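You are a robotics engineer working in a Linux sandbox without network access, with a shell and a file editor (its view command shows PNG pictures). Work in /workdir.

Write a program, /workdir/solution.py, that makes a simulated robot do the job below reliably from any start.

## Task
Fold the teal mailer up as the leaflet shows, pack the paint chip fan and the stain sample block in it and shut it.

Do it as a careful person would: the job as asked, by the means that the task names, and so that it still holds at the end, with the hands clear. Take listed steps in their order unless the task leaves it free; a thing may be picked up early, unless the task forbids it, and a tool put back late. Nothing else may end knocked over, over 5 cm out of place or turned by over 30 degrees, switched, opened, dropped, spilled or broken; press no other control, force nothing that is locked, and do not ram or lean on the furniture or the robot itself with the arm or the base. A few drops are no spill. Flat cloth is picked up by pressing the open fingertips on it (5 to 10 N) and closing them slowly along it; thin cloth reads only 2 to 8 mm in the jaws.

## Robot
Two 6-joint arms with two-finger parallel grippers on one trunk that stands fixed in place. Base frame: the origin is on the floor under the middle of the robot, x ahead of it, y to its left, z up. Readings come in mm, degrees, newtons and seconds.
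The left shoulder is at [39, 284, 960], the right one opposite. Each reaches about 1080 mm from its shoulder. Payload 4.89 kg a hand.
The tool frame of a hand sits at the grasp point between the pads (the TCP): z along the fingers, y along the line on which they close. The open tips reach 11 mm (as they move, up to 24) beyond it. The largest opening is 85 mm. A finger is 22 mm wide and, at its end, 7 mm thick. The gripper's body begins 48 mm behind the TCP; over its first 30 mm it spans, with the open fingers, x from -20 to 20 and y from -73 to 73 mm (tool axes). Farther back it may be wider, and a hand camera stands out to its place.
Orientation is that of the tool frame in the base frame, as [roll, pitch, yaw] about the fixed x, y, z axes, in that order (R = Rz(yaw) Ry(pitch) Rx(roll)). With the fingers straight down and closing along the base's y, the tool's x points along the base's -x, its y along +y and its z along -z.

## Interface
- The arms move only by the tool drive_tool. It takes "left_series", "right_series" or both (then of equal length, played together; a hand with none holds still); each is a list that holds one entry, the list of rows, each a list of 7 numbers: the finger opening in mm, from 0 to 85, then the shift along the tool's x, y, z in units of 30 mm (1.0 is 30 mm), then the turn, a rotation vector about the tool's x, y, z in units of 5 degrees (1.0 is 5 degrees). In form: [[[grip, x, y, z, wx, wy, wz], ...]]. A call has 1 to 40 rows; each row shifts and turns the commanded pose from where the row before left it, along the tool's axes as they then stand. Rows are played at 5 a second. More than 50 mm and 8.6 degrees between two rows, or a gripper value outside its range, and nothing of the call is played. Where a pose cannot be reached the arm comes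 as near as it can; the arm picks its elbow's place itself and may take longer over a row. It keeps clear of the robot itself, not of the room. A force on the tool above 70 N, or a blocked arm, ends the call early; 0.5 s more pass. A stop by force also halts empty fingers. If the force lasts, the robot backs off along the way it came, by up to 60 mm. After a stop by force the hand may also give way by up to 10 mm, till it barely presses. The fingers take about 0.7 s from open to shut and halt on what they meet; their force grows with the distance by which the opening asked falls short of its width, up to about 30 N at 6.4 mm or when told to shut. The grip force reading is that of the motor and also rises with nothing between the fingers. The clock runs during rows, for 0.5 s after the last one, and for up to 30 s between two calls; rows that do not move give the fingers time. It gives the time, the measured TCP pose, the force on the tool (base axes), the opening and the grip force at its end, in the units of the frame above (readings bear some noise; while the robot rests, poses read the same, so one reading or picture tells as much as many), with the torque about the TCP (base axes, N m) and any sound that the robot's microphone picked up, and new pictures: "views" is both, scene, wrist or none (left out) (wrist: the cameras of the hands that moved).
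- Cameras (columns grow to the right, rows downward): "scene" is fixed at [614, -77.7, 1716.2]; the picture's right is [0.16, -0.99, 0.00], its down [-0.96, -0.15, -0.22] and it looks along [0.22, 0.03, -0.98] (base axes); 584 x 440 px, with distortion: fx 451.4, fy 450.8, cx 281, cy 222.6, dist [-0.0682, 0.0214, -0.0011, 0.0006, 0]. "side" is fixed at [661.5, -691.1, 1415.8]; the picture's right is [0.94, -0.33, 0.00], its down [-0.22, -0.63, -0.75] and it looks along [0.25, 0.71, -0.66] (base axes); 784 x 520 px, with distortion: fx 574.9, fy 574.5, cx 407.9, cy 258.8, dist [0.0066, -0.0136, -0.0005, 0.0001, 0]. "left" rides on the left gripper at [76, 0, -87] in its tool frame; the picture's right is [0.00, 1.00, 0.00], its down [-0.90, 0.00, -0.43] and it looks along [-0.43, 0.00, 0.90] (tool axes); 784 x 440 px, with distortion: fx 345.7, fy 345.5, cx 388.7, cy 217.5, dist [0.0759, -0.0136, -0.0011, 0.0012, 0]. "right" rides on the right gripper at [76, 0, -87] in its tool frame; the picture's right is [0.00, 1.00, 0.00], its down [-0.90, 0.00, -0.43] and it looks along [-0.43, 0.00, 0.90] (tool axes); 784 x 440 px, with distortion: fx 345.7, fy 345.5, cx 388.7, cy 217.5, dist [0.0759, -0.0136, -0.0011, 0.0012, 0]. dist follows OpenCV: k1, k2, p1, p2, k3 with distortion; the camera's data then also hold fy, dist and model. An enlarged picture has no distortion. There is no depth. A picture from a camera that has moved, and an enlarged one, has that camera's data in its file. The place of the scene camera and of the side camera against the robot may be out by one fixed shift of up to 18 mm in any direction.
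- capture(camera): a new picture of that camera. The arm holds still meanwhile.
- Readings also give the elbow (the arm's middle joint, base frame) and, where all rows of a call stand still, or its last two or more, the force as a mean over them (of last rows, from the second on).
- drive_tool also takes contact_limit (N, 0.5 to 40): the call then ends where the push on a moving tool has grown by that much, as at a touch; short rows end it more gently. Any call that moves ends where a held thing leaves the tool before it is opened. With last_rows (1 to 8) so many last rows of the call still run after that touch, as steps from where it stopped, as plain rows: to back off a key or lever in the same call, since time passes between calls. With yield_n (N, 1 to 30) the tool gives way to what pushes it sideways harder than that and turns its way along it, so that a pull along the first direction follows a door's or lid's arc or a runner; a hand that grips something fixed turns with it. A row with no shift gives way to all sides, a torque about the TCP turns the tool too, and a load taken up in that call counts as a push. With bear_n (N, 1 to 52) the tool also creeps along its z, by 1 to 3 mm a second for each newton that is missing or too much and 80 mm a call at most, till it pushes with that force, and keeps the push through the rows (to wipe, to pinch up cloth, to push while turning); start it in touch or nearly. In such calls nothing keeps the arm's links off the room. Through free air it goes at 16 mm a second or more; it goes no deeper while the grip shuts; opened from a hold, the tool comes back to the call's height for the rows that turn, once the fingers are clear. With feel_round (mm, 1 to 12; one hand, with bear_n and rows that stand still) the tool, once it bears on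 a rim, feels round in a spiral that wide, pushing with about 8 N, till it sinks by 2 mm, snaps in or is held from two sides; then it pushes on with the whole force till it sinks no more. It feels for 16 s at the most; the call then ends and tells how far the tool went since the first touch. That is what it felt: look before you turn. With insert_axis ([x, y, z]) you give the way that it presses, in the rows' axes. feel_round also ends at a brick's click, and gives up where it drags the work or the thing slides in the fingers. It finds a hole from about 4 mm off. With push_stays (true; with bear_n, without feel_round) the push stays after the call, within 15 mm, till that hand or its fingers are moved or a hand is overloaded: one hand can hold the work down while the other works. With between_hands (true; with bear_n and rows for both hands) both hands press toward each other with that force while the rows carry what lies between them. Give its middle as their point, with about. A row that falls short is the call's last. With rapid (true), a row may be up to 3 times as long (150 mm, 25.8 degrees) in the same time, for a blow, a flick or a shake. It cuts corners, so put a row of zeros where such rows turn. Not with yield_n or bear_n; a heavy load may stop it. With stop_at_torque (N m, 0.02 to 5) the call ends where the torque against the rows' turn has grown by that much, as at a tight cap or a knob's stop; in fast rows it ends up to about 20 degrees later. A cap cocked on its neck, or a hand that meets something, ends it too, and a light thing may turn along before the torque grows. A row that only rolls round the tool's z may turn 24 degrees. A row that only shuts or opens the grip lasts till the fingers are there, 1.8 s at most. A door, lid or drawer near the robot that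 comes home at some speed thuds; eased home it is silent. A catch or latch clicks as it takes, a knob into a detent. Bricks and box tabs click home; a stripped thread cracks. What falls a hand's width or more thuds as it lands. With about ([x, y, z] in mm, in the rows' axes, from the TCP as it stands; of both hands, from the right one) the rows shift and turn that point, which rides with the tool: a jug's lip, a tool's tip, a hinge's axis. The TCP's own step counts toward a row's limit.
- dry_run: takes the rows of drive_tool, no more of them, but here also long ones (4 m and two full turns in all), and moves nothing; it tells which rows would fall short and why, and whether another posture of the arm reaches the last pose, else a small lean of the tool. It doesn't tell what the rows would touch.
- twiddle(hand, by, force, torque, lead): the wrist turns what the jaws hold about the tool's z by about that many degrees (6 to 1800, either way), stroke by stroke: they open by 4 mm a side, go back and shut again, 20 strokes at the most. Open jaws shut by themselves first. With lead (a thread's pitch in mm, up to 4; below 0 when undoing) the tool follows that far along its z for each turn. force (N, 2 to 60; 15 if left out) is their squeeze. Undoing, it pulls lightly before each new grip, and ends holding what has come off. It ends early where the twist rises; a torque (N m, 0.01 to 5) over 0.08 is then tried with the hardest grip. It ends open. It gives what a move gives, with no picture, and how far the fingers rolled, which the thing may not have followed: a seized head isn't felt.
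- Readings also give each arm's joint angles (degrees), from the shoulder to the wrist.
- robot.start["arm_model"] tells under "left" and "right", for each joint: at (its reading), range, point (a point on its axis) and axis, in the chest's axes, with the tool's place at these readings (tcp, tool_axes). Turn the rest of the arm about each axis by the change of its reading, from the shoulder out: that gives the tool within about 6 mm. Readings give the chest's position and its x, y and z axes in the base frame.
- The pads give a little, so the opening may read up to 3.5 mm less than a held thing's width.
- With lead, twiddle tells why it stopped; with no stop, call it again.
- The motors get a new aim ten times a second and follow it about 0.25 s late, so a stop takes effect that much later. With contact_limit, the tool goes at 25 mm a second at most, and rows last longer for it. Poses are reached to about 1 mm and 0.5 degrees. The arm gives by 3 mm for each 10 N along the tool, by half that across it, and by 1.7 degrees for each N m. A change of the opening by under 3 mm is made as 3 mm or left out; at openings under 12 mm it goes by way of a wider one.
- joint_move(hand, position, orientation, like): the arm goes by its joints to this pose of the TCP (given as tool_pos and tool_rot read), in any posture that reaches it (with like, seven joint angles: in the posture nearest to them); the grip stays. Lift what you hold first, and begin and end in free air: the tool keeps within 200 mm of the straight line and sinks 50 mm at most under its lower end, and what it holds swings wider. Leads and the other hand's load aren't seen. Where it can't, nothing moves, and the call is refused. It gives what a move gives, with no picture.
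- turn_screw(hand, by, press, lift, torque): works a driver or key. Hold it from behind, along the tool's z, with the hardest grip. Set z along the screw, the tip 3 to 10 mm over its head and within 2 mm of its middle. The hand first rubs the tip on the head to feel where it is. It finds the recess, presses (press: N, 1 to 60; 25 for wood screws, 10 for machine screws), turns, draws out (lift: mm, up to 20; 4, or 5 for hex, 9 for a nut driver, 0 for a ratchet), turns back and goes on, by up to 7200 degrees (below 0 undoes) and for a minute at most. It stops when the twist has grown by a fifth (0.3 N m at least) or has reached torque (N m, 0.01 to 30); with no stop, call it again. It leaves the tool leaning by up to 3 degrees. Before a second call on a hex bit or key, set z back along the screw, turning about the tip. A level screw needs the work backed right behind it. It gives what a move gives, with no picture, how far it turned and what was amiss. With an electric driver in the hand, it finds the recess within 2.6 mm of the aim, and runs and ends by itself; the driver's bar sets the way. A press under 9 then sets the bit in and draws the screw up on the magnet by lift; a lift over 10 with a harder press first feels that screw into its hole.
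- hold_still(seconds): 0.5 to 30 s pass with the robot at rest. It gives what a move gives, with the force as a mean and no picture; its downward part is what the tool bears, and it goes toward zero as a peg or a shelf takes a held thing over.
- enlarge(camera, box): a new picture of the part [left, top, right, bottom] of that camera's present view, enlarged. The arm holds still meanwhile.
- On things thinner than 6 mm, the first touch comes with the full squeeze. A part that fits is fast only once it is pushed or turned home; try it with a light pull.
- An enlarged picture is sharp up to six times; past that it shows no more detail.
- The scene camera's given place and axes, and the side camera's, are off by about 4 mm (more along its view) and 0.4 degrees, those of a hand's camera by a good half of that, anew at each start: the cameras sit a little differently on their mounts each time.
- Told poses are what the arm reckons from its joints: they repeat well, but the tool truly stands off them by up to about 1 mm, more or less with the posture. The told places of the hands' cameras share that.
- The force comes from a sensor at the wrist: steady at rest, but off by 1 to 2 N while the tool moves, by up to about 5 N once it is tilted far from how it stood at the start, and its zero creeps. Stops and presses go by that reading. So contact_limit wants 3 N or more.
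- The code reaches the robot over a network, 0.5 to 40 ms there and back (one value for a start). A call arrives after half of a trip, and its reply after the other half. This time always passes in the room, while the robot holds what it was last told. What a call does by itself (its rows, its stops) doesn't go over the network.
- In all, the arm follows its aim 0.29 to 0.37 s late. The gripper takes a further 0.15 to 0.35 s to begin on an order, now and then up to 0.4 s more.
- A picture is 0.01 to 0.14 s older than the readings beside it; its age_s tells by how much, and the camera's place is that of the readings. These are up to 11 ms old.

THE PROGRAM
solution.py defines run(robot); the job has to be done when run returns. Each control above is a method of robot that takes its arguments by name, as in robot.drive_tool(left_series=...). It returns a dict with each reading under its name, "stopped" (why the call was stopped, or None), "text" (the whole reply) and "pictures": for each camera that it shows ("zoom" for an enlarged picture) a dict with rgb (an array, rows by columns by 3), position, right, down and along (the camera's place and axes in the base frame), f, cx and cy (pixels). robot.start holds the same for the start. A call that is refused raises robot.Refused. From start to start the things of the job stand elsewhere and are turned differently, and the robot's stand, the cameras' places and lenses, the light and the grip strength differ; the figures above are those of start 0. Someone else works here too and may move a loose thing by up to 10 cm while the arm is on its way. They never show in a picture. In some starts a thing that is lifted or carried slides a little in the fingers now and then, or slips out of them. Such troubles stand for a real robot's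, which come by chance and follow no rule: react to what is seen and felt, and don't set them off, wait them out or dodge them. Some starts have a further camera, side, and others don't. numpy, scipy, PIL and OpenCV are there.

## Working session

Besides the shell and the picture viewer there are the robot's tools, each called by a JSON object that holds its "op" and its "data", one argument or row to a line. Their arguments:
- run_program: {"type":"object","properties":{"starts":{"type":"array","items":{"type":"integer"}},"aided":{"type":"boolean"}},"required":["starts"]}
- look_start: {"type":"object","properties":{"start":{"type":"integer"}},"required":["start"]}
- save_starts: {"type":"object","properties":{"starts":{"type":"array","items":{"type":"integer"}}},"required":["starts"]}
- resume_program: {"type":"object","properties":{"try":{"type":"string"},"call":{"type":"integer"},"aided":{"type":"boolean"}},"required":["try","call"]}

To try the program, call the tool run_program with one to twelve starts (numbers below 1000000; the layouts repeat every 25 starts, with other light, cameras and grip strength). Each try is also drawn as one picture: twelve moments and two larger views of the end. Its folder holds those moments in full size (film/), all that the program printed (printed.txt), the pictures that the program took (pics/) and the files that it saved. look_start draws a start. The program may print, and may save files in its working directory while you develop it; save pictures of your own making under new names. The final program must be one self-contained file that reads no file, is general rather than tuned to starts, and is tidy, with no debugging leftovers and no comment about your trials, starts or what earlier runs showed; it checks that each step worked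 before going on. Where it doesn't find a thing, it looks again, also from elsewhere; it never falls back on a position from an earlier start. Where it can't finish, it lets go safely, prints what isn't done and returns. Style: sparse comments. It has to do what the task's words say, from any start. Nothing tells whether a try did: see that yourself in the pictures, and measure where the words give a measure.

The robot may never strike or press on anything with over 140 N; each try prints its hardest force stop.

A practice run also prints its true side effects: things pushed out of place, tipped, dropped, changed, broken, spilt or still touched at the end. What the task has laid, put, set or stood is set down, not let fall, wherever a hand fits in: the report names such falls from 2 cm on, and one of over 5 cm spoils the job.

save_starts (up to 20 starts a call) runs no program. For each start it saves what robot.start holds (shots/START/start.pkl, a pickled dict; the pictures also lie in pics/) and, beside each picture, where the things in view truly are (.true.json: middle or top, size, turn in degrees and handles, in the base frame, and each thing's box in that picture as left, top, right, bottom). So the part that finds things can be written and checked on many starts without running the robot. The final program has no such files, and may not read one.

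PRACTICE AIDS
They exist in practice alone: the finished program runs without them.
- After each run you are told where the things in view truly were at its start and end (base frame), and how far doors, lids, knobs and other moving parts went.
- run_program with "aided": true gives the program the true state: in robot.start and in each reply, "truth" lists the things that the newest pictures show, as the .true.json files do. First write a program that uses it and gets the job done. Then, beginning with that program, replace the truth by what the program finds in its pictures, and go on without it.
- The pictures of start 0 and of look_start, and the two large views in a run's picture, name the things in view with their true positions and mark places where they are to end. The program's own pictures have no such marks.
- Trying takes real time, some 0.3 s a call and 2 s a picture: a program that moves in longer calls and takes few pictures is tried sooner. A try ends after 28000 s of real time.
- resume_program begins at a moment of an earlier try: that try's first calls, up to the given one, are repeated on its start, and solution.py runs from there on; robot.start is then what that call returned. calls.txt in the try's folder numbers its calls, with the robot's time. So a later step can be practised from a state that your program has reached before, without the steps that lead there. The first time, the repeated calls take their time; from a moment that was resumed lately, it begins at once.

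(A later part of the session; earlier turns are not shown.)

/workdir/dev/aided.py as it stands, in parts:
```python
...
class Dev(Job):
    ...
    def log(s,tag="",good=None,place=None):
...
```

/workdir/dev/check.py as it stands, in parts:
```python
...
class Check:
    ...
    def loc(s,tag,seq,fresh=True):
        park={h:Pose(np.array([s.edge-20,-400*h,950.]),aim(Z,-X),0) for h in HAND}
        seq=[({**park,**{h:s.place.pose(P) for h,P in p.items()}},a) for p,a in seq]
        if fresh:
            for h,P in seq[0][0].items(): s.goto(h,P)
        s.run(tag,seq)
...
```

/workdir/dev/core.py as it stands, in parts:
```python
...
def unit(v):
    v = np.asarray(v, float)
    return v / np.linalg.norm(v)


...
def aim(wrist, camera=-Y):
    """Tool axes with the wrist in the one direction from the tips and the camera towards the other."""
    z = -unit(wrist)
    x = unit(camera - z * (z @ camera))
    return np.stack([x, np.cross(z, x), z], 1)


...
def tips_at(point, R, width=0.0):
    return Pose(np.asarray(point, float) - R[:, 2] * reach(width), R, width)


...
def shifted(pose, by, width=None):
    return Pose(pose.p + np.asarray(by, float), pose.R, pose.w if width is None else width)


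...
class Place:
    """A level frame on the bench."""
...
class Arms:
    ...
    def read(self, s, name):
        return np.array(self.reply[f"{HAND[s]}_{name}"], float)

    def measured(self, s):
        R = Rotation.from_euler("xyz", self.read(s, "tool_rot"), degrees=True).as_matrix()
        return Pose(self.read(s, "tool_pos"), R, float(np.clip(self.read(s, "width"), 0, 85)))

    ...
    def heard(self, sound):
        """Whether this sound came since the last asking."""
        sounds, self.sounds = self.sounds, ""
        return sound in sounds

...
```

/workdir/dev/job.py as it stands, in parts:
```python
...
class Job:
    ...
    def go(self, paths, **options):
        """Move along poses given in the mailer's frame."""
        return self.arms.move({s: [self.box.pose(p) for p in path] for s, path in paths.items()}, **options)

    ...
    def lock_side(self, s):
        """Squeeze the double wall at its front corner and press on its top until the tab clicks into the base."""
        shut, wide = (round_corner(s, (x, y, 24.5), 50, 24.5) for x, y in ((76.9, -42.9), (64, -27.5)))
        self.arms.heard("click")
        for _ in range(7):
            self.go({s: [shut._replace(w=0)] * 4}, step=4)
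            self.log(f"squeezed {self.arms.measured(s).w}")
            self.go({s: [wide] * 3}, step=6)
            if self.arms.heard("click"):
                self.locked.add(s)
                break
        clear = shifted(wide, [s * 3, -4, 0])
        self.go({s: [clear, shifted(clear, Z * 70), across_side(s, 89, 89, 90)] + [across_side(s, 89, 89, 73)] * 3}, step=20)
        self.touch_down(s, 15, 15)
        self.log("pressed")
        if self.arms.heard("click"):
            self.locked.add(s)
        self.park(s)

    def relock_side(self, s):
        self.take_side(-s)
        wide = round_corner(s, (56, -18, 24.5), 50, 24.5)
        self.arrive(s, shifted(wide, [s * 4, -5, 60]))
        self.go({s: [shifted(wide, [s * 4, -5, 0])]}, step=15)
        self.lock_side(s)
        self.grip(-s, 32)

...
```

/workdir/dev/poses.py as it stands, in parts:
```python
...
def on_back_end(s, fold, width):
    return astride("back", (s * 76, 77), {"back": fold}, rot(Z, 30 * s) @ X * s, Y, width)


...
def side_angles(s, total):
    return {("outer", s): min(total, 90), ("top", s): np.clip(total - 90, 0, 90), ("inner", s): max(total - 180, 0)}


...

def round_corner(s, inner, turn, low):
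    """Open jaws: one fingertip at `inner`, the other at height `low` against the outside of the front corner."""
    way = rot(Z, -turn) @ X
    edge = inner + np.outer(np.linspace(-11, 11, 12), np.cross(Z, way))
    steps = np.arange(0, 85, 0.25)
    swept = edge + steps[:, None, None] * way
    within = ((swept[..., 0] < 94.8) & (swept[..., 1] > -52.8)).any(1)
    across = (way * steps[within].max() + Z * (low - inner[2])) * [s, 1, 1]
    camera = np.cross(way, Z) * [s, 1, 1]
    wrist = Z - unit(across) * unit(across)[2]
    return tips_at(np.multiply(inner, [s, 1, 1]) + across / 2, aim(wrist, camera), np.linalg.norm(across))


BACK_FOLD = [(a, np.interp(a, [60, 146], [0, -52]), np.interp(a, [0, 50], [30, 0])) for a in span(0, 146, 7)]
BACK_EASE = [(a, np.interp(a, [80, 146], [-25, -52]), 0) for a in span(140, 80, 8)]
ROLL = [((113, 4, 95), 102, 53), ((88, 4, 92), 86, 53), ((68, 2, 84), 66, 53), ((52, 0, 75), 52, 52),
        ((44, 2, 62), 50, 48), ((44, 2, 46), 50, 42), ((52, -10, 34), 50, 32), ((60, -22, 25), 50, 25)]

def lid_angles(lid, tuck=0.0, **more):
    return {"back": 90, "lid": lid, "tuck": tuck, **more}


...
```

```bash
cd /workdir; cat dev/eyes.py dev/aided.py dev/mk.sh dev/t6.py dev/c9.py dev/fake.py
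```

```text
# ---------------------------------------------------------------- seeing

WOOD = np.float32([180, 150, 110])
TAPE = 17
SLABS = {name: np.array([(*p, z) for p in panel[3] for z in (0, CARD)]) for name, panel in PANELS.items()}
CREASES = list(PANELS)[1:]
BLANK_AREA = sum(cv2.contourArea(np.float32(panel[3])) for panel in PANELS.values())
BLANK_MIDDLE = np.array([0, 53.6, 0])
OPEN_FINGERS = [(np.array([(x, s * y, z) for x in xs for y in ys for z in zs]) - CAMERA)
                @ np.array([[0, 1, 0], [-0.9, 0, -0.43], [-0.43, 0, 0.9]]).T
                for xs, ys, zs in (((-15, 15), (37, 62), (15, -40)), ((-24, 24), (22, 80), (-33, -55))) for s in HAND]


def greenness(rgb):
    """Zero for wood and for grey, high for teal, below zero for walnut."""
    return rgb @ np.float32([-0.57, 1, -0.43])


def morph(mask, operation, size):
    disc = cv2.getStructuringElement(cv2.MORPH_ELLIPSE, (size, size))
    return cv2.morphologyEx(mask.astype(np.uint8), operation, disc) > 0


def outlines(mask):
    found, _ = cv2.findContours(mask.astype(np.uint8), cv2.RETR_EXTERNAL, cv2.CHAIN_APPROX_NONE)
    return sorted(found, key=cv2.contourArea, reverse=True)


def sample(image, pixels, beyond=0):
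    return map_coordinates(image, pixels.T[::-1], float, order=1, cval=beyond)


class View:
    """An undistorted picture, its colours scaled so that the bench always looks alike."""

    def __init__(self, camera, picture, mount):
        self.camera, self.mount = camera, mount
        self.lens = np.array([[picture["f"], 0, picture["cx"]], [0, picture.get("fy", picture["f"]), picture["cy"]], Z])
        self.position = np.array(picture["position"], float)
        self.axes = np.array([picture[axis] for axis in ("right", "down", "along")], float)
        rgb, dist = np.float32(picture["rgb"]), np.array(picture.get("dist", [0] * 5), float)
        self.seen = cv2.undistort(np.ones(rgb.shape[:2], np.float32), self.lens, dist) > 0.99
        if camera in HAND.values():
            self.seen &= ~self.covered(map(self.pixels, OPEN_FINGERS))
        rgb = cv2.GaussianBlur(cv2.undistort(rgb, self.lens, dist), (0, 0), 0.7)
        r, g, b = rgb.transpose(2, 0, 1)
        wood = self.seen & (r > g) & (g > b) & (g > 0.65 * r) & (b < 0.8 * r) & (b > 0.4 * r) & (r > 60)
        self.rgb = rgb * (WOOD / np.median(rgb[wood], axis=0) if wood.sum() > 2000 else 1)
        green, light = greenness(self.rgb), self.rgb.mean(2) + 8
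        peak = cv2.dilate(cv2.blur(green, (3, 3)), np.ones((5, 5)))
        teal = (green > 0.1 * light) & (green > np.minimum(0.5 * peak, 0.3 * light)) & (peak > 4)
        teal = morph(cv2.medianBlur(teal.astype(np.uint8), 3), cv2.MORPH_CLOSE, 3)
        self.outside = np.where(teal, 0.5 - distance_transform_edt(teal), distance_transform_edt(~teal) - 0.5)
        self.teal = teal & self.seen
        self.patches = cv2.connectedComponents(morph(self.teal, cv2.MORPH_CLOSE, 7).astype(np.uint8))[1]
        self.background = ~binary_fill_holes(teal | (light < 85)) & self.seen

    def pixels(self, points):
        return (points @ self.lens.T)[..., :2] / np.maximum(points[..., 2:], 1)

    def project(self, points, mount=None):
        mount = self.mount if mount is None else mount
        return self.pixels(((points - self.position) @ self.axes.T - mount[:3]) @ cv2.Rodrigues(np.radians(mount[3:]))[0])

    def covered(self, polygons):
        mask = np.zeros(self.seen.shape, np.uint8)
        for polygon in polygons:
            cv2.fillConvexPoly(mask, cv2.convexHull(np.int32(np.clip(polygon, -9000, 9000) * 8)), 1, shift=3)
        return mask > 0

    def silhouette(self, place, angles):
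        return self.covered(self.project(place.point(SLABS[name] @ R.T + t)) for name, (R, t) in panel_frames(angles).items())

    def contour(self, place, angles):
        """The points of the panels' rims that stand against the background: their panels and flat places."""
        hidden, numbers, chosen = self.silhouette(place, angles) | ~self.seen, [], []
        for number, (name, (R, t)) in enumerate(panel_frames(angles).items()):
            points, directions = RIMS[name]
            facing = unit(self.position - place.point(R @ points.mean(0) + t)) @ place.R @ R[:, 2]
            points = points + Z * CARD * (facing > 0)
            here, ahead = (self.project(place.point(p @ R.T + t)) for p in (points, points + directions))
            normal = (ahead - here)[:, ::-1] * [1, -1]
            normal /= np.linalg.norm(normal, axis=1, keepdims=True) + 1e-9
            normal *= np.sign(((here - here.mean(0)) * normal).sum(1, keepdims=True))
            free = (sample(self.seen, here - 3 * normal) > 0.9) & (abs(facing) > 0.2)
            for step in (4, 6):
                free &= sample(hidden, here + step * normal, 1) < 0.1
            numbers += [number] * free.sum()
            chosen.append(points[free])
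        return np.array(numbers, int), np.vstack(chosen)

    def patch(self, model):
        """The patch of teal that lies most on and round this silhouette."""
        counts = np.bincount(self.patches[morph(model, cv2.MORPH_DILATE, 31)], minlength=2)
        return self.patches == 1 + counts[1:].argmax()

    def misfit(self, place, angles):
        """The share of this mailer's silhouette by which it clearly differs from the picture."""
        model = self.silhouette(place, angles)
        wrong = (self.patch(model) & ~model) | (model & self.background)
        return (morph(wrong, cv2.MORPH_OPEN, 7).sum() + 1) / ((model & self.seen).sum() + 1)

    def from_above(self, xs, ys, height):
        """A level plane as a picture, its rows along x; what is not seen is NaN."""
        grid = np.stack(np.broadcast_arrays(xs, ys[:, None], height), -1)
        rgb = np.float32(np.where(self.seen[..., None], self.rgb, np.nan))
        return cv2.remap(rgb, np.float32(self.project(grid)), None, cv2.INTER_LINEAR, borderValue=[np.nan] * 3)


def fit(views, place, angles, bend=5.0, lift=0.3, calibrate=False):
    """Draw the mailer's contour onto the teal in the views by its place, its creases and the cameras' mounts."""
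    creases = CREASES if bend else []
    cameras = sorted({view.camera for view in views}) if calibrate else []
    start = np.array([*place.origin, place.yaw, *(angles.get(name, 0.0) for name in creases), *[0] * 6 * len(cameras)])
    spread = np.array([50, 50, lift, 20, *[bend] * len(creases), *([2.0] * 3 + [0.2] * 3) * len(cameras)])

    def unpack(x):
        return Place(x[:3], x[3]), dict(zip(creases, x[4:])), dict(zip(cameras, x[4 + len(creases):].reshape(-1, 6)))

    def gaps(x, contours):
        place, angles, mounts = unpack(x)
        R, t = map(np.array, zip(*panel_frames(angles).values()))
        rims = [place.point(np.einsum("nij,nj->ni", R[k], flat) + t[k]) for k, flat in contours]
        return np.concatenate([sample(view.outside, view.project(points, mounts.get(view.camera)))
                               for view, points in zip(views, rims)])

    x, probe = start.copy(), np.minimum(spread, 4) / 4
    for width in (10, 8, 6, 4, 3, 2, 1.5, 1, 1, 1):
        contours = [view.contour(*unpack(x)[:2]) for view in views]
        gap = gaps(x, contours)
        slope = np.array([gaps(x + d, contours) - gaps(x - d, contours) for d in np.diag(probe)]).T / (2 * probe)
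        weight = 0.5 / (1 + (gap / width) ** 2) ** 2
        x -= np.linalg.solve(slope.T * weight @ slope + np.diag(spread ** -2.0),
                             slope.T * weight @ gap + (x - start) / spread ** 2)
    return unpack(x)


def search(views, place, angles):
    """Shift the mailer and swing its creases, one by one, until it covers the teal best."""
    patches = [view.patch(view.silhouette(place, angles)) for view in views]

    def cost(place, tried):
        models = [view.silhouette(place, tried) for view in views]
        return (sum(np.count_nonzero(np.where(model, view.background, patch)) for view, model, patch in zip(views, models, patches))
                + 3 * sum(abs(tried.get(name, 0) - angles.get(name, 0)) for name in CREASES))

    best = dict(angles)
    for step in (24, 10, 4, 2):
        moves = np.vstack([np.zeros(3), np.diag([1, 1, 0.4]), -np.diag([1, 1, 0.4])]) * step
        for _ in range(12):
            nearby = [Place(place.origin + [x, y, 0], place.yaw + turn) for x, y, turn in moves]
            place = min(nearby, key=lambda p: cost(p, best))
            if place is nearby[0]:
                break
        for name in CREASES:
            values = best.get(name, 0) + np.arange(-4, 5) * step
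            best[name] = min(values[(values > -45) & (values < 135)], key=lambda a: cost(place, {**best, name: a}), default=0)
    return place, best


def find_blank(view):
    """The flat blank's place from its shape alone; its size in the picture tells its height."""
    found = []
    for outline in outlines(view.patches > 0)[:3]:
        rays = np.c_[outline[:, 0], np.ones(len(outline))] @ np.linalg.inv(view.lens).T @ view.axes
        shape = cv2.moments(np.float32(1000 * rays[:, :2] / np.maximum(-rays[:, 2:], 0.1)))
        if shape["m00"] < BLANK_AREA / 3:
            continue
        middle = view.position + np.sqrt(BLANK_AREA / shape["m00"]) * np.array(
            [shape["m10"] / shape["m00"], shape["m01"] / shape["m00"], -1000])
        patch = view.patches == view.patches[tuple(outline[0, 0, ::-1])]
        place = min((Place(middle - rot(Z, yaw) @ BLANK_MIDDLE, yaw) for yaw in range(0, 360, 5)),
                    key=lambda p: np.count_nonzero(view.silhouette(p, {}) ^ patch))
        for _ in range(2):
            place = fit([view], place, {}, bend=0, lift=80)[0]
        gap = sample(view.outside, view.project(place.point(view.contour(place, {})[1])))
        if np.count_nonzero(abs(gap) < 1.5) > 150:
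            found.append(place)
    return found[0] if found else None


def find_edge(views, bench):
    """How far ahead the bench begins, from the orange tape along its edge; the cameras must be over the bench."""
    middles = []
    for view in views:
        xs = np.arange(view.position[0] - 400, view.position[0], 0.5)
        r, g, b = view.from_above(xs, np.arange(-450, 450, 5.0), bench).transpose(2, 0, 1)
        tape = (r > 90) & (g < 0.72 * r) & (b < 0.5 * r)
        middles += [xs[row].mean() for row in tape if 20 < row.sum() < 46 and np.ptp(xs[row]) < 24]
    return float(np.median(middles)) - TAPE / 2 if len(middles) > 20 else None


def likeness(good, rgb):
    """From 0 to 1, how much each pixel has this thing's colour: navy or walnut."""
    r, _, b = np.moveaxis(rgb + 4, -1, 0)
    green = greenness(rgb) / (rgb.mean(-1) + 8)
    if good is FAN:
        like = (b / r - 0.75) / 0.6 * (green < 0.09) * (b < r + 45 + 50 * (b < 140))
    else:
        like = (-green - 0.02) / 0.07 * (b < 1.05 * r)
    return np.float32(np.clip(np.nan_to_num(like), 0, 1))


def find_good(views, good, xs, ys, floor):
    """The best match for a thing that lies flat within these bounds: how well it matches, and its place."""
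    def match(view, xs, ys, turns, grain):
        xs, ys = (np.arange(low - 80, high + 80, grain) for low, high in (xs, ys))
        like, margin = likeness(good, view.from_above(xs, ys, floor + GOOD_HEIGHT - 2)), int(80 / grain)
        for strip in ((1, 2 * margin), (2 * margin, 1)):
            like -= cv2.morphologyEx(like, cv2.MORPH_OPEN, np.ones(strip))
        offsets = np.stack([*np.meshgrid(*[np.arange(-margin, margin + 1) * grain] * 2)], -1)
        best = []
        for turn in turns:
            beyond = (abs(offsets @ rot(Z, turn)[:2, :2]) - [good.length / 2, good.width / 2]).max(-1)
            body, ring = np.clip(0.5 - beyond / 5, 0, 1), np.clip(np.minimum(beyond, 13 - beyond) / 3, 0, 1)
            scores = cv2.matchTemplate(like, np.float32(body / body.sum() - ring / ring.sum()), cv2.TM_CCORR)
            _, score, _, (column, row) = cv2.minMaxLoc(scores)
            best.append((score, xs[column + margin], ys[row + margin], turn))
        return max(best)

    found = []
    for view in views:
        _, x, y, turn = match(view, xs, ys, range(0, 180, 10), 3.0)
        score, x, y, turn = match(view, (x - 8, x + 8), (y - 8, y + 8), range(turn - 8, turn + 9), 1.0)
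        place = Place([x, y, floor], turn)
        corners = [(a * (good.length / 2 + 4), b * (good.width / 2 + 4), GOOD_HEIGHT) for a in (-1, 0, 1) for b in (-1, 1)]
        found.append((score * (1 if sample(view.seen, view.project(place.point(corners))).all() else 0.4), place))
    return max(found, key=lambda pair: pair[0])


import pickle
np.set_printoptions(suppress=True,precision=1,linewidth=200)
SH={'front wall':'F','back wall':'B','lid':'L','tuck flap':'T','left lid wing':'lW','right lid wing':'rW','left front ear':'lFE','right front ear':'rFE','left back ear':'lBE','right back ear':'rBE','left outer wall':'lO','right outer wall':'rO','left wall top':'lT','right wall top':'rT','left inner wall':'lI','right inner wall':'rI'}
KEY={'F':'front','B':'back','L':'lid','T':'tuck',**{a+k:(n,s) for a,s in(('l',-1),('r',1)) for k,n in dict(W='wing',FE='front_ear',BE='back_ear',O='outer',T='top',I='inner').items()}}
def say(t): open('log.txt','a').write(t+'\n')
class Spy:
    def __init__(s,robot): s.r=robot; s.start=robot.start; s.Refused=robot.Refused; s.n=0; s.T={}; s.ALL={}; s.take(robot.start); s.clock=0
    def take(s,r):
        s.last=r
        if r.get('truth'):
            s.T={t['name']:t for t in r['truth']}
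            for n in('teal mailer',FAN.name,BLOCK.name):
                if n in s.T and n in s.ALL and (m:=np.linalg.norm(np.subtract(s.T[n]['centre'],s.ALL[n]['centre'])))>12 and n!='teal mailer': say(f'  ({s.n}) {n} went {m:.0f} to z{s.T[n]["centre"][2]-731:.0f}')
            s.ALL.update(s.T)
        s.clock=r.get('clock',getattr(s,'clock',0))
    def __getattr__(s,k):
        f=getattr(s.r,k)
        def g(**kw):
            r=f(**kw); s.n+=1; s.take(r)
            for l in r['text'].split('\n'):
                if l.startswith('heard'): say('  '+l)
            if r.get('stopped') and 'as much as' not in r['stopped']: say(f'  [{s.n}] '+r['stopped'][:70])
            return r
        return g
def true_box(T,bench=721.8):
    m=T['teal mailer']; yaw=m['yaw']; est=[(np.degrees(np.arctan2(t['axis'][1],t['axis'][0]))-yaw+45)%90-45 for n in('left outer wall','right outer wall','front wall','back wall') if (t:=T.get('teal mailer '+n))]
    return Place([*m['centre'][:2],bench],yaw+(np.mean(est) if est else 0))
def true_angles(T): return {KEY[SH[n[12:]]]:t['now'] for n,t in T.items() if 'now' in t}
def short(A): return ' '.join(f'{n}={A[k]:.0f}' for n,k in KEY.items() if k in A and abs(A[k])>(9 if n[-1]=='W' else 3.5) and abs(A[k]-90)>(5.5 if n[1:] in('T','I') else 2.5))
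class Dev(Job):
    count=0; skip=None; stop=None; limit=3
    def log(s,tag="",good=None,place=None):
        o=f'[{s.robot.n} t{s.robot.clock:.0f}] {tag}'; T=s.robot.ALL
        if good:
            if good.name in T:
                t=Place([*T[good.name]['centre'][:2],s.bench],T[good.name]['yaw']); o+=f' err {t.local(place.origin)[:2].round()} {(t.turn_to(place)+90)%180-90:.0f}'
            return say(o)
        for h in HAND:
            f=s.arms.force(h)@s.box.R
            if s.arms.measured(h).p[2]<s.bench+230 and np.linalg.norm(f)>5: o+=f'|{HAND[h][0]}{f.round().astype(int)}'
        T=s.robot.T
        if 'teal mailer' in T:
            b=true_box(T); o+=f'|{s.box.local(b.origin)[:2].round().astype(int)} {s.box.turn_to(b):.0f} '+short(true_angles(T))
        say(o)
    def view(s,c):
        v=super().view(c); s.count+=1
        pickle.dump(dict(step=s.step,camera=c,pic=s.robot.last['pictures'][c],mount=v.mount,bench=s.bench,T=s.robot.T,angles=dict(s.angles),box=None if s.box is None else(s.box.origin,s.box.yaw),edge=s.edge),open(f'view_{s.count:02d}.pkl','wb'))
        return v
    def survey(s):
        if not s.skip: super().survey(); s.log(f'survey bench {s.bench-721.8:.1f} edge {s.edge:.1f}')
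    def calibrate(s,*a):
        super().calibrate(*a); T=s.robot.ALL
        say(f'  cal z {s.bench-721.8:.1f} '+(f"err {true_box(T).local(s.blank.origin)[:2]} " if 'teal mailer' in T else '')+f'{s.mounts}')
    def look(s):
        prior=s.box; super().look(); T=s.robot.ALL; ta=true_angles(s.robot.T)
        pickle.dump({k:getattr(s,k) for k in('bench','edge','near','angles','seen_angles','locked','mounts')}|dict(box=(s.box.origin,s.box.yaw),goods={g.name:(p.origin,p.yaw) for g,p in s.goods.items()}),open(f'state_{s.robot.n:03d}.pkl','wb'))
        s.log(f'== {s.step} (off {prior.local(s.box.origin)[:2].round().astype(int)} {prior.turn_to(s.box):.0f}; '+(' '.join(f'{n}~{s.angles[k]:.0f}/{ta[k]:.0f}' for n,k in KEY.items() if k in ta and abs(s.angles[k]-ta[k])>7) if ta else short(s.angles))+')')
    def attempt(s,step,action,done,**kw):
        if s.skip and not step.startswith(s.skip): return
        if s.stop and step.startswith(s.stop): raise Trouble('stop')
        s.skip=None; super().attempt(step,action,done,s.limit)
    def locate(s,g):
        return s.goods[g] if s.skip and not s.skip.startswith('move') else super().locate(g)
def resume(j,run,call,skip):
    d=pickle.load(open(f'/workdir/runs/{run}/state_{call:03d}.pkl','rb')) if isinstance(run,str) else run
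    d['box']=Place(*d['box']); d['goods']={g:Place(*d['goods'][g.name]) for g in(FAN,BLOCK) if g.name in d['goods']}; j.__dict__.update(d); j.skip=skip; j.robot.n=call
def run(robot):
    j=Dev(Spy(robot))
    try: script(j); print('DONE')
    except Trouble as e: print('TROUBLE',j.step,str(e)[:200]); say(f'TROUBLE {j.step} {e}')
#!/bin/bash
# usage: mk.sh 'script body'
cd /workdir; cat dev/core.py dev/poses.py dev/eyes.py dev/job.py dev/aided.py > solution.py
printf 'def script(j):\n' >> solution.py; echo "$1" | sed 's/^/    /' >> solution.py; python3 -m py_compile solution.py
exec(open('/workdir/dev/vt.py').read())
def show(P):
    t=P.p+P.R[:,2]*reach(P.w); a,b=sorted([t+P.R[:,1]*P.w/2,t-P.R[:,1]*P.w/2],key=lambda p:p[1]); x=P.R[:,0]*np.sign(P.R[0,0])*11
    print(f'w{P.w:.0f} tilt{np.degrees(np.arccos(-P.R[2,2])):.0f} outer',a-x,a+x,'inner',b-x,b+x)
if __name__=='__main__':
    for st in ROLL+[((76.9,-42.9,24.5),50,24.5),((64,-27.5,24.5),50,24.5)]: show(round_corner(1,*st))
exec(open('/workdir/dev/core.py').read());exec(open('/workdir/dev/poses.py').read()); exec(open('/workdir/dev/check.py').read())
T={'front':88,**side_angles(1,270),**side_angles(-1,270),**{(w+'_ear',s):90 for w in('front','back') for s in(1,-1)}}
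W={('wing',1):88,('wing',-1):88}
for edge in(670,):
    c=Check(Place([edge+56,0,722],-90),edge);print(edge);s=1
    for t in(50,70):
        c.loc(f'lid{t}',[({s:on_lid(s,l,84)},{**T,**W,**lid_angles(l,t)}) for l in span(-20,44,10)])
        c.loc(f'tilt{t}',[({s:on_lid(s,44,84,b)},{**T,**W,**lid_angles(44,t)}) for b in span(0,24,3)],False)
    c.loc(f'ridge{s}',[({s:over_ridge(s,l,t,26,34)},{**T,**W,**lid_angles(l,t)}) for l,t in((44,52),(45,80),(46,100),(48,116),(58,116),(66,110))])
    c.loc(f'press{s}',[({s:on_lid(s,l,70,b)},{**T,**W,**lid_angles(l,t)}) for l,t,b in((66,104,-20),(75,98,-10),(84,93,-10),(90,90,8))])
"""offline: run the whole plan on a perfect robot, checking joints/reach/leaflet"""
import sys,json,glob
for f in('core','poses','check'): exec(open(f'/workdir/dev/{f}.py').read())
exec(open('/workdir/dev/job.py').read())
EDGES={**{k:570 for k in range(25)},**{k:620 for k in(0,1,3,6,10,16,17,23)},14:670}
class Robot:
    def __init__(s,k):
        st=pickle.load(open(f'/workdir/shots/{k}/start.pkl','rb'));s.start=st;s.log=[];s.t=0
        s.P={h:Pose(np.array(st[HAND[h]+'_tool_pos']),Rotation.from_euler('xyz',st[HAND[h]+'_tool_rot'],degrees=True).as_matrix(),85) for h in HAND}
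    def drive_tool(s,**kw):
        ser={h:kw[HAND[h]+'_series'][0] for h in HAND if HAND[h]+'_series' in kw};n=len(next(iter(ser.values())));stop=None
        if 'contact_limit' in kw and kw['contact_limit']!=6: n=max(1,n//2);stop='as much as was asked'
        for i in range(n):
            for h,rows in ser.items():
                r=np.array(rows[i]);P=s.P[h];assert np.linalg.norm(r[1:4])*30<50 and np.linalg.norm(r[4:])*5<8.6 and 0<=r[0]<=85,r
                s.P[h]=Pose(P.p+P.R@r[1:4]*30,P.R@Rotation.from_rotvec(r[4:]*5,degrees=True).as_matrix(),r[0])
            s.log.append((s.job.step,dict(s.P)))
        s.t+=.2*n+.5
        o={'stopped':stop,'text':'heard click'}
        for h,P in s.P.items(): o.update({HAND[h]+'_tool_pos':P.p,HAND[h]+'_tool_rot':Rotation.from_matrix(P.R).as_euler('xyz',degrees=True),HAND[h]+'_width':P.w})
        return o
class J(Job):
    tries=1
    def log(s,*t):pass
    def calibrate(s,*a):pass
    def in_tray(s,*a):return True
    def locate(s,g):return s.goods[g]
    def view(s,c):return type('V',(),dict(misfit=lambda *a:0))()
    def pinch(s,h,*a):s.grip(h,0)
    def look(s):s.park(*HAND)
    def look_closely(s,h,g):return True
    def survey(s):
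        T={t['name']:t for f in glob.glob(f'/workdir/shots/{s.k}/pics/*.true.json') for t in json.load(open(f))['things']};s.bench=721.8;s.edge=EDGES[s.k]
        pl=lambda n:Place([*T[n]['centre'][:2],s.bench],T[n]['yaw']);s.box=pl('teal mailer');s.goods={g:pl(g.name) for g in(FAN,BLOCK)};s.look()
        for x,y in[(0, 260), (-20, 480), (110, 300), (110, 480)]:s.step=f'ov{x},{y}';s.fly({h:overview(s.edge+x,-h*y,s.bench) for h in HAND})
        s.info=[round(s.room(g,s.goods[g])) for g in(FAN,BLOCK)]
    def make_room(s,g):
        super().make_room(g);s.info.append((g.name[0],*(s.goods[g].origin[:2]-[s.edge,0]).round().astype(int).tolist(),round(s.room(g,s.goods[g]))))
for k in map(int,sys.argv[1:]):
    r=Robot(k);j=J(r);r.job=j;j.k=k
    try:j.do()
    except Trouble as e:print('trouble',j.step,e)
    q={h:[r.start[HAND[h]+'_joint angles'][i] for i in range(6)] for h in HAND};q={h:[AM[HAND[h]]['at'][i] for i in(0,1,3,4,5,6)] for h in HAND};W={};last={};S={};low=[]
    def put(n,v,lim):
        if v<lim:W[step,n]=min(W.get((step,n),1e9),v)
    for step,PP in r.log:
        for h,P in PP.items():
            if last.get(h) is P:continue
            last[h]=P;q[h],e,jp=ik(h,P,q[h]);a=q[h];L=HAND[h][0].upper();S[h]=np.vstack([arm_spheres(jp,None),P.p-P.R[:,2]*90,P.p-P.R[:,2]*150])
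            for n,v in dict(j6=175-abs(a[5]),j5=min(a[4]-12,168-a[4]),j4=min(a[3]+66,273-a[3]),j3=min(a[2]-15,164-a[2]),j2=112-a[1]).items():put(L+n,v,4)
            put(L+'reach',-e,-1)
            c=np.vstack([b[0]+(CO*b[1])@b[2].T for n,b in world_boxes(P)]);al=np.vstack([S[h]+55*X,c]);al=al[al[:,2]<722+330]
            if len(al):put(L+'leaf',(j.edge+390+.35*np.minimum(al[:,2]-722,266)-al[:,0]).min(),0)
            if not step.startswith(('move','pack','slide the')):low+=[p-[j.edge,0,0] for p in c if p[2]<722+30 and p[0]>j.edge and abs(p[1])>235]
        if len(S)==2:put('arms',np.linalg.norm(S[1][:,None]-S[-1],axis=2).min()-100,10)
    print(k,f't{r.t:.0f}',j.info,'low',np.round(np.abs(low).max(0)) if low else'',', '.join(f'{s[:14]}:{n} {v:.0f}' for(s,n),v in W.items()))
```

```bash
cd /workdir; python3 dev/t6.py; cat dev/check.py | head -110; grep -n "roll\|stage\|first\|approached\|squeezed\|pressed" runs/035_start9/log.txt | head -30; grep -n "stage\|first\|approached\|squeezed\|pressed" runs/035_start22/log.txt | head -50
```

```text
w73 tilt35 outer [ 89.7 -52.6  53. ] [111.2 -57.2  53. ] inner [102.2   6.3  95. ] [123.8   1.7  95. ]
w69 tilt34 outer [ 81.  -53.6  53. ] [102.9 -52.1  53. ] inner [77.   3.2 92. ] [99.   4.8 92. ]
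w68 tilt27 outer [ 82.5 -57.5  53. ] [102.6 -48.6  53. ] inner [58.  -2.5 84. ] [78.   6.5 84. ]
w72 tilt19 outer [ 85.  -60.2  52. ] [102.4 -46.6  52. ] inner [43.3 -6.8 75. ] [60.7  6.8 75. ]
w75 tilt11 outer [ 83.1 -61.8  48. ] [100.  -47.6  48. ] inner [35.6 -5.1 62. ] [52.4  9.1 62. ]
w74 tilt3 outer [ 83.1 -61.8  42. ] [100.  -47.6  42. ] inner [35.6 -5.1 46. ] [52.4  9.1 46. ]
w60 tilt2 outer [ 82.1 -63.   32. ] [ 99.  -48.9  32. ] inner [ 43.6 -17.1  34. ] [60.4 -2.9 34. ]
w46 tilt0 outer [ 81.  -64.1  25. ] [ 97.8 -50.   25. ] inner [ 51.6 -29.1  25. ] [ 68.4 -14.9  25. ]
w19 tilt0 outer [ 80.5 -64.3  24.5] [ 97.4 -50.2  24.5] inner [ 68.5 -50.   24.5] [ 85.3 -35.8  24.5]
w39 tilt0 outer [ 80.5 -64.3  24.5] [ 97.3 -50.1  24.5] inner [ 55.6 -34.6  24.5] [ 72.4 -20.4  24.5]
"""Offline clearance checker: exec'd after the program's code; replaces Arms.move."""
import pickle
from PIL import Image, ImageDraw
AM=pickle.load(open('/workdir/shots/13/start.pkl','rb'))['arm_model']
def obox(c,h,R=np.eye(3)): return (np.array(c,float),np.array(h,float),R)
def link(a,b,hx,ht):
    a=np.array([0,*a]);b=np.array([0,*b]);d=unit(b-a)
    return obox((a+b)/2,[hx,ht,np.linalg.norm(b-a)/2+ht*.7],np.stack([X,np.cross(d,X),d],1))
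def hand_boxes(w):
    t=reach(w);h=w/2;B=[]
    yd=np.interp(w,[0,40,85],[55.7,61,62]);zd=np.interp(w,[0,40,85],[-64.5,-74,-88])
    for s in(1,-1):
        B+=[('tip',obox([0,s*(h+3.25),t-18.75],[11,3.25,18.75])),('tip',obox([0,s*(h+9.5),t-24],[7,3,17.5])),
            ('knuckle',obox([0,s*(h+14),t-48],[13,13,6])),('knuckle',link((s*(h+24),t-51),(s*yd,zd),17,5.5)),('knuckle',link((s*(h+7.6),t-47),(s*13,-79),19,6))]
    B+=[('body',obox([0,0,-74],[17,34,25])),('body',obox([0,0,-150],[37,26,53])),('body',obox([0,0,-150],[26,37,53])),('backbox',obox([-43,0,-101],[12.5,16,21])),('cam',obox([80,0,-99],[15,15,15],rot(Y,-25))),('cam',obox([52,0,-113],[20,6,6],rot(Y,-25)))]
    return B
def sdf(b,P):
    q=abs((P-b[0])@b[2])-b[1]; return np.linalg.norm(np.maximum(q,0),axis=1)+np.minimum(q.max(1),0)
CO=np.array([(a,b,c) for a in(-1,1) for b in(-1,1) for c in(-1,1)])
GR=np.array([(a,b,c) for a in(-1,0,1) for b in(-1,0,1) for c in(-1,-.5,0,.5,1)])
def world_boxes(P): return [(n,(P.p+P.R@b[0],b[1],P.R@b[2])) for n,b in hand_boxes(P.w)]
def fk(s,q):
    m=AM[HAND[s]];R=np.eye(3);t=np.zeros(3);pts=[];ax=[]
    for i in(0,1,3,4,5,6):
        p=np.array(m['point'][i]);a=np.array(m['axis'][i]);pts.append(R@p+t);ax.append(R@a)
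        r=cv2.Rodrigues(unit(a)*np.radians(q[len(pts)-1]-m['at'][i]))[0];t=t+R@(p-r@p);R=R@r
    o=np.array([0,0,960.])
    return R@m['tcp']+t+o,R@np.array(m['tool_axes']).T,np.array(pts)+o,np.array(ax)
def ik(s,P,q):
    q=np.array(q,float)
    for it in range(40):
        p,R,pts,ax=fk(s,q);e=np.r_[P.p-p,200*Rotation.from_matrix(P.R@R.T).as_rotvec()]
        if np.linalg.norm(e)<.3:break
        J=np.vstack([np.cross(ax,p-pts).T,200*ax.T]);d=np.degrees(J.T@np.linalg.solve(J@J.T+25*np.eye(6),e));q+=d*min(1,15/abs(d).max())
    return q,np.linalg.norm(e),pts
def arm_spheres(pts,ax1):
    el,w1,w2,w3=pts[2],pts[3],pts[4],pts[5]
    return np.array([a+(b-a)*f for a,b in((el,w1),(w1,w2),(w2,w3)) for f in np.linspace(0,1,8)])
def samples(o):
    e=np.roll(o,-1,0);P=[a+(b-a)*f for a,b in zip(o,e) for f in np.arange(0,1,3/max(3,np.linalg.norm(b-a)))]
    g=np.mgrid[o[:,0].min():o[:,0].max():6,o[:,1].min():o[:,1].max():6].reshape(2,-1).T
    P=np.vstack([P,g[inside(o,g)]]);return np.c_[P,np.full(len(P),1.4)]
SAMP={k:samples(v[3]) for k,v in PANELS.items()}
def nm(k): return k if isinstance(k,str) else k[0]+'+-'[k[1]<0]
class Check:
    def __init__(s,place,edge): s.place=place;s.edge=edge;s.angles={};s.q={k:[AM[HAND[k]]['at'][i] for i in(0,1,3,4,5,6)] for k in HAND};s.shots=[];s.pre=(np.eye(3),np.zeros(3))
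    def one(s,poses,angles):
        out={};F=panel_frames(angles);pre=angles.get('pre',(np.eye(3),np.zeros(3)))
        pts={k:s.place.point((SAMP[k]@F[k][0].T+F[k][1])@pre[0].T+pre[1]) for k in PANELS};allp=np.vstack(list(pts.values()));own=sum([[k]*len(v) for k,v in pts.items()],[])
        WB={h:world_boxes(P) for h,P in poses.items()};S={}
        def put(k,v): out[k]=min(out.get(k,1e9),v)
        for h,P in poses.items():
            L=HAND[h][0].upper()
            s.q[h],e,jp=ik(h,P,s.q[h]);S[h]=arm_spheres(jp,None);q=s.q[h]
            for n,lim in dict(j6=175-abs(q[5]),j5=min(q[4]-12,168-q[4]),j4=min(q[3]+66,273-q[3]),j3=min(q[2]-15,164-q[2]),j2=112-q[1]).items(): put(f'{L} {n}',lim)
            if e>1: put(f'{L} reach',-e)
            put(f'{L} arm/table',min([p[2]-722-55 for p in S[h] if p[0]>s.edge-55]+[99]))
            for n,b in WB[h]:
                d=sdf(b,allp)-1.4
                for i in np.nonzero(d<8)[0]: put(f'{L} {n}/{nm(own[i])}',d[i])
                c=b[0]+(GR*b[1])@b[2].T;dx=s.edge-c[:,0];dz=c[:,2]-722
                put(f'{L} {n}/table',np.where((dx>0)&(dz>0),np.hypot(dx,dz),np.maximum(dx,dz)).min())
            allh=np.vstack([S[h]+55*X]+[b[0]+(CO*b[1])@b[2].T for n,b in WB[h]]);allh=allh[allh[:,2]<722+330]
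            if len(allh): put(f'{L} leaflet',(s.edge+390+0.35*np.minimum(allh[:,2]-722,266)-allh[:,0]).min())
        for a,b in((1,-1),(-1,1)):
            c=np.vstack([x[0]+(GR*x[1])@x[2].T for n,x in WB[a]])
            for n,x in WB[b]: put('hands',sdf(x,c).min());put('arms',sdf(x,S[a]).min()-50)
        put('arms',np.linalg.norm(S[1][:,None]-S[-1],axis=2).min()-100)
        return out,(F,pre,WB)
    def goto(s,h,P):
        a=Pose(np.array([s.edge-20,-300*h,900.]),aim(Z,-X),0);s.q[h]=ik(h,a,[AM[HAND[h]]['at'][i] for i in(0,1,3,4,5,6)])[0]
        r=Rotation.from_matrix(a.R.T@P.R).as_rotvec()
        for f in np.linspace(0,1,10): s.q[h]=ik(h,Pose(a.p+(P.p-a.p)*f,a.R@Rotation.from_rotvec(r*f).as_matrix(),0),s.q[h])[0]
    def loc(s,tag,seq,fresh=True):
        park={h:Pose(np.array([s.edge-20,-400*h,950.]),aim(Z,-X),0) for h in HAND}
        seq=[({**park,**{h:s.place.pose(P) for h,P in p.items()}},a) for p,a in seq]
        if fresh:
            for h,P in seq[0][0].items(): s.goto(h,P)
        s.run(tag,seq)
    def run(s,tag,seq):
        worst={}
        for i,(poses,angles) in enumerate(seq):
            o,sc=s.one(poses,angles)
            for k,v in o.items():
                if v<worst.get(k,(1e9,))[0]:worst[k]=(v,i)
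        lim=lambda k: 25 if k in('hands','arms') or 'leaflet' in k else 8 if ' j' in k else 4
        print(f'{tag}[{len(seq)}]:',', '.join(f'{k} {v:.0f}@{i}' for k,(v,i) in worst.items() if v<lim(k)))
        s.shots.append((tag,sc,s.place))
    def draw(s,which=None,views=((60,25),(5,10))):
        shots=[x for i,x in enumerate(s.shots) if which is None or i in which or x[0] in which];n=len(shots)*len(views);cols=min(n,4)
        im=Image.new('RGB',(400*cols,330*((n+cols-1)//cols)),'white');k=0
        for tag,(F,pre,WB),place in shots:
            polys=[((np.c_[v[3],np.full(len(v[3]),1.4)]@F[key][0].T+F[key][1])@pre[0].T+pre[1],(40,160,160)) for key,v in PANELS.items()]
            for h in WB:
                for nme,b in WB[h]:
                    c=place.local(b[0]+(CO*b[1])@b[2].T)
                    polys+=[(c[list(f)],(200,90,90) if h>0 else(110,110,210)) for f in((0,1,3,2),(4,5,7,6),(0,1,5,4),(2,3,7,6),(0,2,6,4),(1,3,7,5))]
            for az,el in views:
                V=rot(X,el)@rot(Z,-az);t=Image.new('RGBA',(400,330),'white');d=ImageDraw.Draw(t)
                for P,col in sorted(polys,key=lambda x:-(x[0]@V.T)[:,1].mean()):
                    Q=P@V.T;d.polygon([(200+.8*x,265-.8*z) for x,y,z in Q],fill=col,outline='black')
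                d.text((3,3),tag,fill='black');im.paste(t,(400*(k%cols),330*(k//cols)));k+=1
        im.save('/workdir/dev/v.png')
23:[104 t273] rolled|r[ 7 -1 10]|l[-5  3  2]|[-6 -3] -2 F=68 lW=8 rT=61 rI=103
24:[105 t275] squeezed 34.0|r[-5  1  5]|[-5 -6] -4 F=68 lW=8 rT=60 rI=115
25:[107 t279] squeezed 29.6|r[-3  0  5]|[-5 -6] -3 F=68 lW=8 rT=56 rI=123
26:[109 t282] squeezed 29.2|[-5 -6] -4 F=67 lW=8 lBE=4 rT=56 rI=124
27:[111 t286] squeezed 29.2|[-5 -7] -4 F=67 lW=8 lBE=4 rT=56 rI=123
28:[113 t289] squeezed 29.6|r[-5  1 -1]|[-4 -7] -4 F=67 lW=8 lBE=4 rT=56 rI=123
29:[115 t292] squeezed 29.2|r[-5  2 -1]|[-4 -7] -4 F=67 lW=8 lBE=4 rT=57 rI=123
30:[117 t296] squeezed 28.8|[-4 -6] -4 F=66 lW=8 lBE=4 rT=57 rI=122
31:[120 t304] pressed|[-3  0] -0 lW=8 rFE=70 rBE=86 rO=52 rT=31 rI=85
33:[126 t316] == roll the right wall (off [-2 -3] 3; rT~0/32 rI~1/73)|[-1 -1] -0 lW=8 rFE=66 rBE=67 rO=49 rT=32 rI=73
34:[139 t345] rolled|[-1  0] -0 F=42 lW=8 rFE=126 rBE=84 rO=42 rT=36 rI=75
35:[140 t348] squeezed 2.4|[-1  2] 0 F=-5 lW=8 rFE=123 rBE=84 rO=37 rT=37 rI=76
36:[142 t351] squeezed 0.0|[0 2] 1 F=-11 lW=8 rFE=127 rBE=85 rO=38 rT=36 rI=74
37:[144 t354] squeezed 0.0|[0 1] 1 F=-10 lW=8 rFE=127 rBE=85 rO=38 rT=36 rI=74
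38:[146 t358] squeezed 0.0|[0 1] 1 F=-11 lW=8 rFE=128 rBE=85 rO=38 rT=36 rI=75
39:[148 t361] squeezed 0.0|[0 1] 1 F=-11 lW=8 rFE=127 rBE=85 rO=38 rT=36 rI=74
40:[150 t364] squeezed 0.0|[0 1] 1 F=-11 lW=8 rFE=128 rBE=85 rO=38 rT=36 rI=74
41:[152 t368] squeezed 0.0|[0 1] 1 F=-12 lW=8 rFE=126 rBE=85 rO=38 rT=35 rI=74
42:[155 t375] pressed|[-1  1] 0 lW=8 rFE=74 rBE=83 rO=32 rT=40 rI=87
45:[161 t387] == roll the right wall (off [ 1 -3] 3; rFE~56/74 rBE~81/64 rT~63/36 rI~86/73)|[-2 -1] -0 lW=8 rFE=74 rBE=64 rO=41 rT=36 rI=73
46:[174 t418] rolled|[-2 -1] 0 F=12 lW=8 rFE=111 rBE=84 rO=43 rT=36 rI=73
47:[175 t420] squeezed 0.0|[0 2] 1 F=-10 lW=8 rFE=127 rBE=84 rO=37 rT=36 rI=76
48:[177 t423] squeezed 0.0|[0 2] 1 F=-10 lW=8 rFE=127 rBE=84 rO=38 rT=35 rI=74
49:[179 t427] squeezed 0.0|[0 1] 1 F=-10 lW=8 rFE=127 rBE=84 rO=38 rT=36 rI=74
50:[181 t430] squeezed 0.0|[0 1] 1 F=-10 lW=8 rFE=126 rBE=84 rO=37 rT=35 rI=75
51:[183 t433] squeezed 0.0|[-1  1] 1 F=-10 lW=8 rFE=126 rBE=85 rO=37 rT=36 rI=74
52:[185 t437] squeezed 0.0|[0 1] 1 F=-10 lW=8 rFE=126 rBE=84 rO=37 rT=35 rI=75
53:[187 t440] squeezed 0.0|[-1  1] 1 F=-11 lW=8 rFE=126 rBE=85 rO=37 rT=36 rI=74
54:[190 t447] pressed|[-2 -1] 0 lW=8 rFE=75 rBE=82 rO=33 rT=39 rI=87
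56:[196 t460] == roll the right wall (off [ 0 -4] 3; rFE~57/75 rBE~81/64 rT~58/36 rI~85/73)|[-1 -1] -0 lW=8 rFE=75 rBE=64 rO=41 rT=36 rI=73
19:[92 t246] squeezed 35.6|r[-10   5   0]|l[ 8 -8  0]|[ 3 -3] -0 F=85 lW=8 rT=94 rI=68
20:[94 t249] squeezed 32.1|r[-8  4  1]|l[ 7 -7  0]|[ 3 -3] -0 F=84 lW=8 rT=85 rI=81
21:[96 t252] squeezed 17.2|l[ 2 -6 -2]|[1 0] 1 F=85 lW=8 rT=74 rI=106
23:[98 t256] squeezed 18.3|[0 0] -0 F=87 lW=8 rT=81 rI=99
24:[101 t263] pressed|[0 0] 0 lW=8 rT=94 rI=85
33:[142 t376] squeezed 36.8|r[-8 -3  1]|l[7 2 0]|[-4 -3] 1 lT=97 lI=64 rT=94 rI=86
34:[144 t379] squeezed 35.6|r[-9 -2  1]|l[8 2 0]|[-5 -3] 1 lT=95 lI=67 rT=94 rI=86
35:[146 t382] squeezed 34.9|r[-9 -1  1]|l[8 3 0]|[-4 -3] 1 lI=72 rT=94 rI=86
36:[148 t386] squeezed 17.2|[-1  0] -1 F=86 lT=74 lI=106 rT=94 rI=86
38:[151 t394] pressed|[-1  0] -1 lW=8 lT=94 lI=85 rT=94 rI=86
73:[265 t711] pressed|l[-2 -2 23]|[ 2 -1] 0 lT=93 lI=86 rT=93
```

```bash
cd /workdir
cp dev/poses.py dev/poses_c5.py; cp dev/job.py dev/job_c5.py
python3 - <<'EOF'
import re
p=open('dev/poses.py').read()
a=p.index('def round_corner'); b=p.index('BACK_FOLD =')
p=p[:a]+'''def round_corner(s, inner, outer):
    """Open jaws with one fingertip on the side wall's inner panel and the other outside the front corner."""
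    inner, outer = np.multiply([inner, outer], [s, 1, 1])
    across = unit(outer - inner)
    return tips_at((inner + outer) / 2, aim(Z - across * across[2], s * np.cross(across, Z)), np.linalg.norm(outer - inner))


def squeezing(s, rock):
    """Jaws shut on the front corner, rocked so that the inner pad is higher than the outer one by `rock`."""
    return round_corner(s, (76.9, -42.9, 24.5 + rock), (89, -57.2, 24.5))._replace(w=0)


'''+p[b:]
a=p.index('ROLL = ['); b=p.index('def lid_angles')
p=p[:a]+'''ROLL = [((112, 4, 102), (96, -53, 52)), ((86, 4, 100), (87, -51, 52)), ((65, 2, 88), (86, -52, 52)),
        ((52, 0, 75), (87, -53, 51)), ((44, 2, 62), (88, -54, 48)), ((44, 2, 46), (88, -54, 42)),
        ((52, -10, 34), (88, -55, 32)), ((60, -22, 25), (88.5, -56, 25))]


'''+p[b:]
open('dev/poses.py','w').write(p)
j=open('dev/job.py').read()
a=j.index('        shut, wide = (round_corner'); b=j.index('        clear = shifted(wide')
j=j[:a]+'''        wide = round_corner(s, (64, -27.5, 24.5), (89, -57.2, 24.5))
        self.arms.heard("click")
        for _ in range(7):
            self.go({s: [squeezing(s, 0)] * 4}, step=4)
            self.log(f"squeezed {self.arms.measured(s).w} {self.arms.read(s, 'grasp_force')}")
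            self.go({s: [squeezing(s, 2.5)]}, turn=2)
            self.log(f"rocked {self.arms.measured(s).w}")
            self.go({s: [squeezing(s, -1)]}, turn=2)
            self.log(f"back {self.arms.measured(s).w}")
            self.go({s: [wide] * 3}, step=6)
            if self.arms.heard("click"):
                self.locked.add(s)
                break
'''+j[b:]
j=j.replace("wide = round_corner(s, (56, -18, 24.5), 50, 24.5)","wide = round_corner(s, (56, -18, 24.5), (89, -57.2, 24.5))")
open('dev/job.py','w').write(j)
e=open('dev/eyes.py').read().replace('TAPE = 17','TAPE = 25'); open('dev/eyes.py','w').write(e)
EOF
sed -i 's/ROLL+\[.*\]: show/ROLL: show/' dev/t6.py; python3 dev/t6.py
cat > dev/c10.py <<'EOF'
exec(open('/workdir/dev/core.py').read());exec(open('/workdir/dev/poses.py').read()); exec(open('/workdir/dev/check.py').read())
for edge in(570,670):
  for s in(1,-1):
    c=Check(Place([edge+16,0,722],-90),edge)
    T={'front':88,'back':90,**{(w+'_ear',s):90 for w in('front','back')}}
    c.loc(f'roll{s} {edge}',[({s:round_corner(s,*st),-s:on_back_end(-s,90,3)},{**T,**side_angles(s,a)}) for st,a in zip(ROLL,(90,115,150,175,195,220,238,250))])
EOF
python3 dev/c10.py
dev/mk.sh "resume(j,'035_start9',90,'roll the right'); j.limit=1; j.stop='turn the left'; j.do()"
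```

```text
w77 tilt40 outer [ 85.4 -50.   52. ] [106.6 -56.   52. ] inner [101.4   7.  102. ] [122.6   1.  102. ]
w73 tilt41 outer [ 76.  -51.2  52. ] [ 98.  -50.8  52. ] inner [ 75.    3.8 100. ] [ 97.    4.2 100. ]
w68 tilt32 outer [ 75.7 -56.   52. ] [ 96.3 -48.   52. ] inner [54.7 -2.  88. ] [75.3  6.  88. ]
w68 tilt21 outer [ 77.8 -59.1  51. ] [ 96.2 -46.9  51. ] inner [42.8 -6.1 75. ] [61.2  6.1 75. ]
w73 tilt11 outer [ 79.4 -60.8  48. ] [ 96.6 -47.2  48. ] inner [35.4 -4.8 62. ] [52.6  8.8 62. ]
w71 tilt3 outer [ 79.4 -60.8  42. ] [ 96.6 -47.2  42. ] inner [35.4 -4.8 46. ] [52.6  8.8 46. ]
w58 tilt2 outer [ 79.4 -61.9  32. ] [ 96.6 -48.1  32. ] inner [ 43.4 -16.9  34. ] [60.6 -3.1 34. ]
w44 tilt0 outer [ 80.1 -63.1  25. ] [ 96.9 -48.9  25. ] inner [ 51.6 -29.1  25. ] [ 68.4 -14.9  25. ]
roll1 570[8]: R tip/inner+ -2@1, R knuckle/inner+ 2@0, R tip/front -3@1, R tip/front_ear+ -3@2, R tip/outer+ -4@3, L tip/back 0@0, L tip/back_ear- 0@0, L knuckle/back_ear- 1@0, R tip/top+ 1@5, R knuckle/outer+ 1@7, R knuckle/front 2@7, R knuckle/front_ear+ 4@7, R knuckle/top+ 3@7
roll-1 570[8]: R tip/back 0@0, R tip/back_ear+ 0@0, R knuckle/back_ear+ 1@0, L tip/front -3@2, L tip/front_ear- -3@2, L tip/outer- -4@3, L tip/inner- -2@1, L knuckle/inner- 2@0, L tip/top- 1@5, L knuckle/outer- 1@7, L knuckle/front 2@7, L knuckle/front_ear- 4@7, L knuckle/top- 3@7
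roll1 670[8]: R tip/inner+ -2@1, R knuckle/inner+ 2@0, R tip/front -3@1, R tip/front_ear+ -3@2, R tip/outer+ -4@3, L tip/back 0@0, L tip/back_ear- 0@0, L knuckle/back_ear- 1@0, R tip/top+ 1@5, R knuckle/outer+ 1@7, R knuckle/front 2@7, R knuckle/front_ear+ 4@7, R knuckle/top+ 3@7
roll-1 670[8]: R tip/back 0@0, R tip/back_ear+ 0@0, R knuckle/back_ear+ 1@0, L tip/front -3@2, L tip/front_ear- -3@2, L tip/outer- -4@3, L tip/inner- -2@1, L knuckle/inner- 2@0, L tip/top- 1@5, L knuckle/outer- 1@7, L knuckle/front 2@7, L knuckle/front_ear- 4@7, L knuckle/top- 3@7
```

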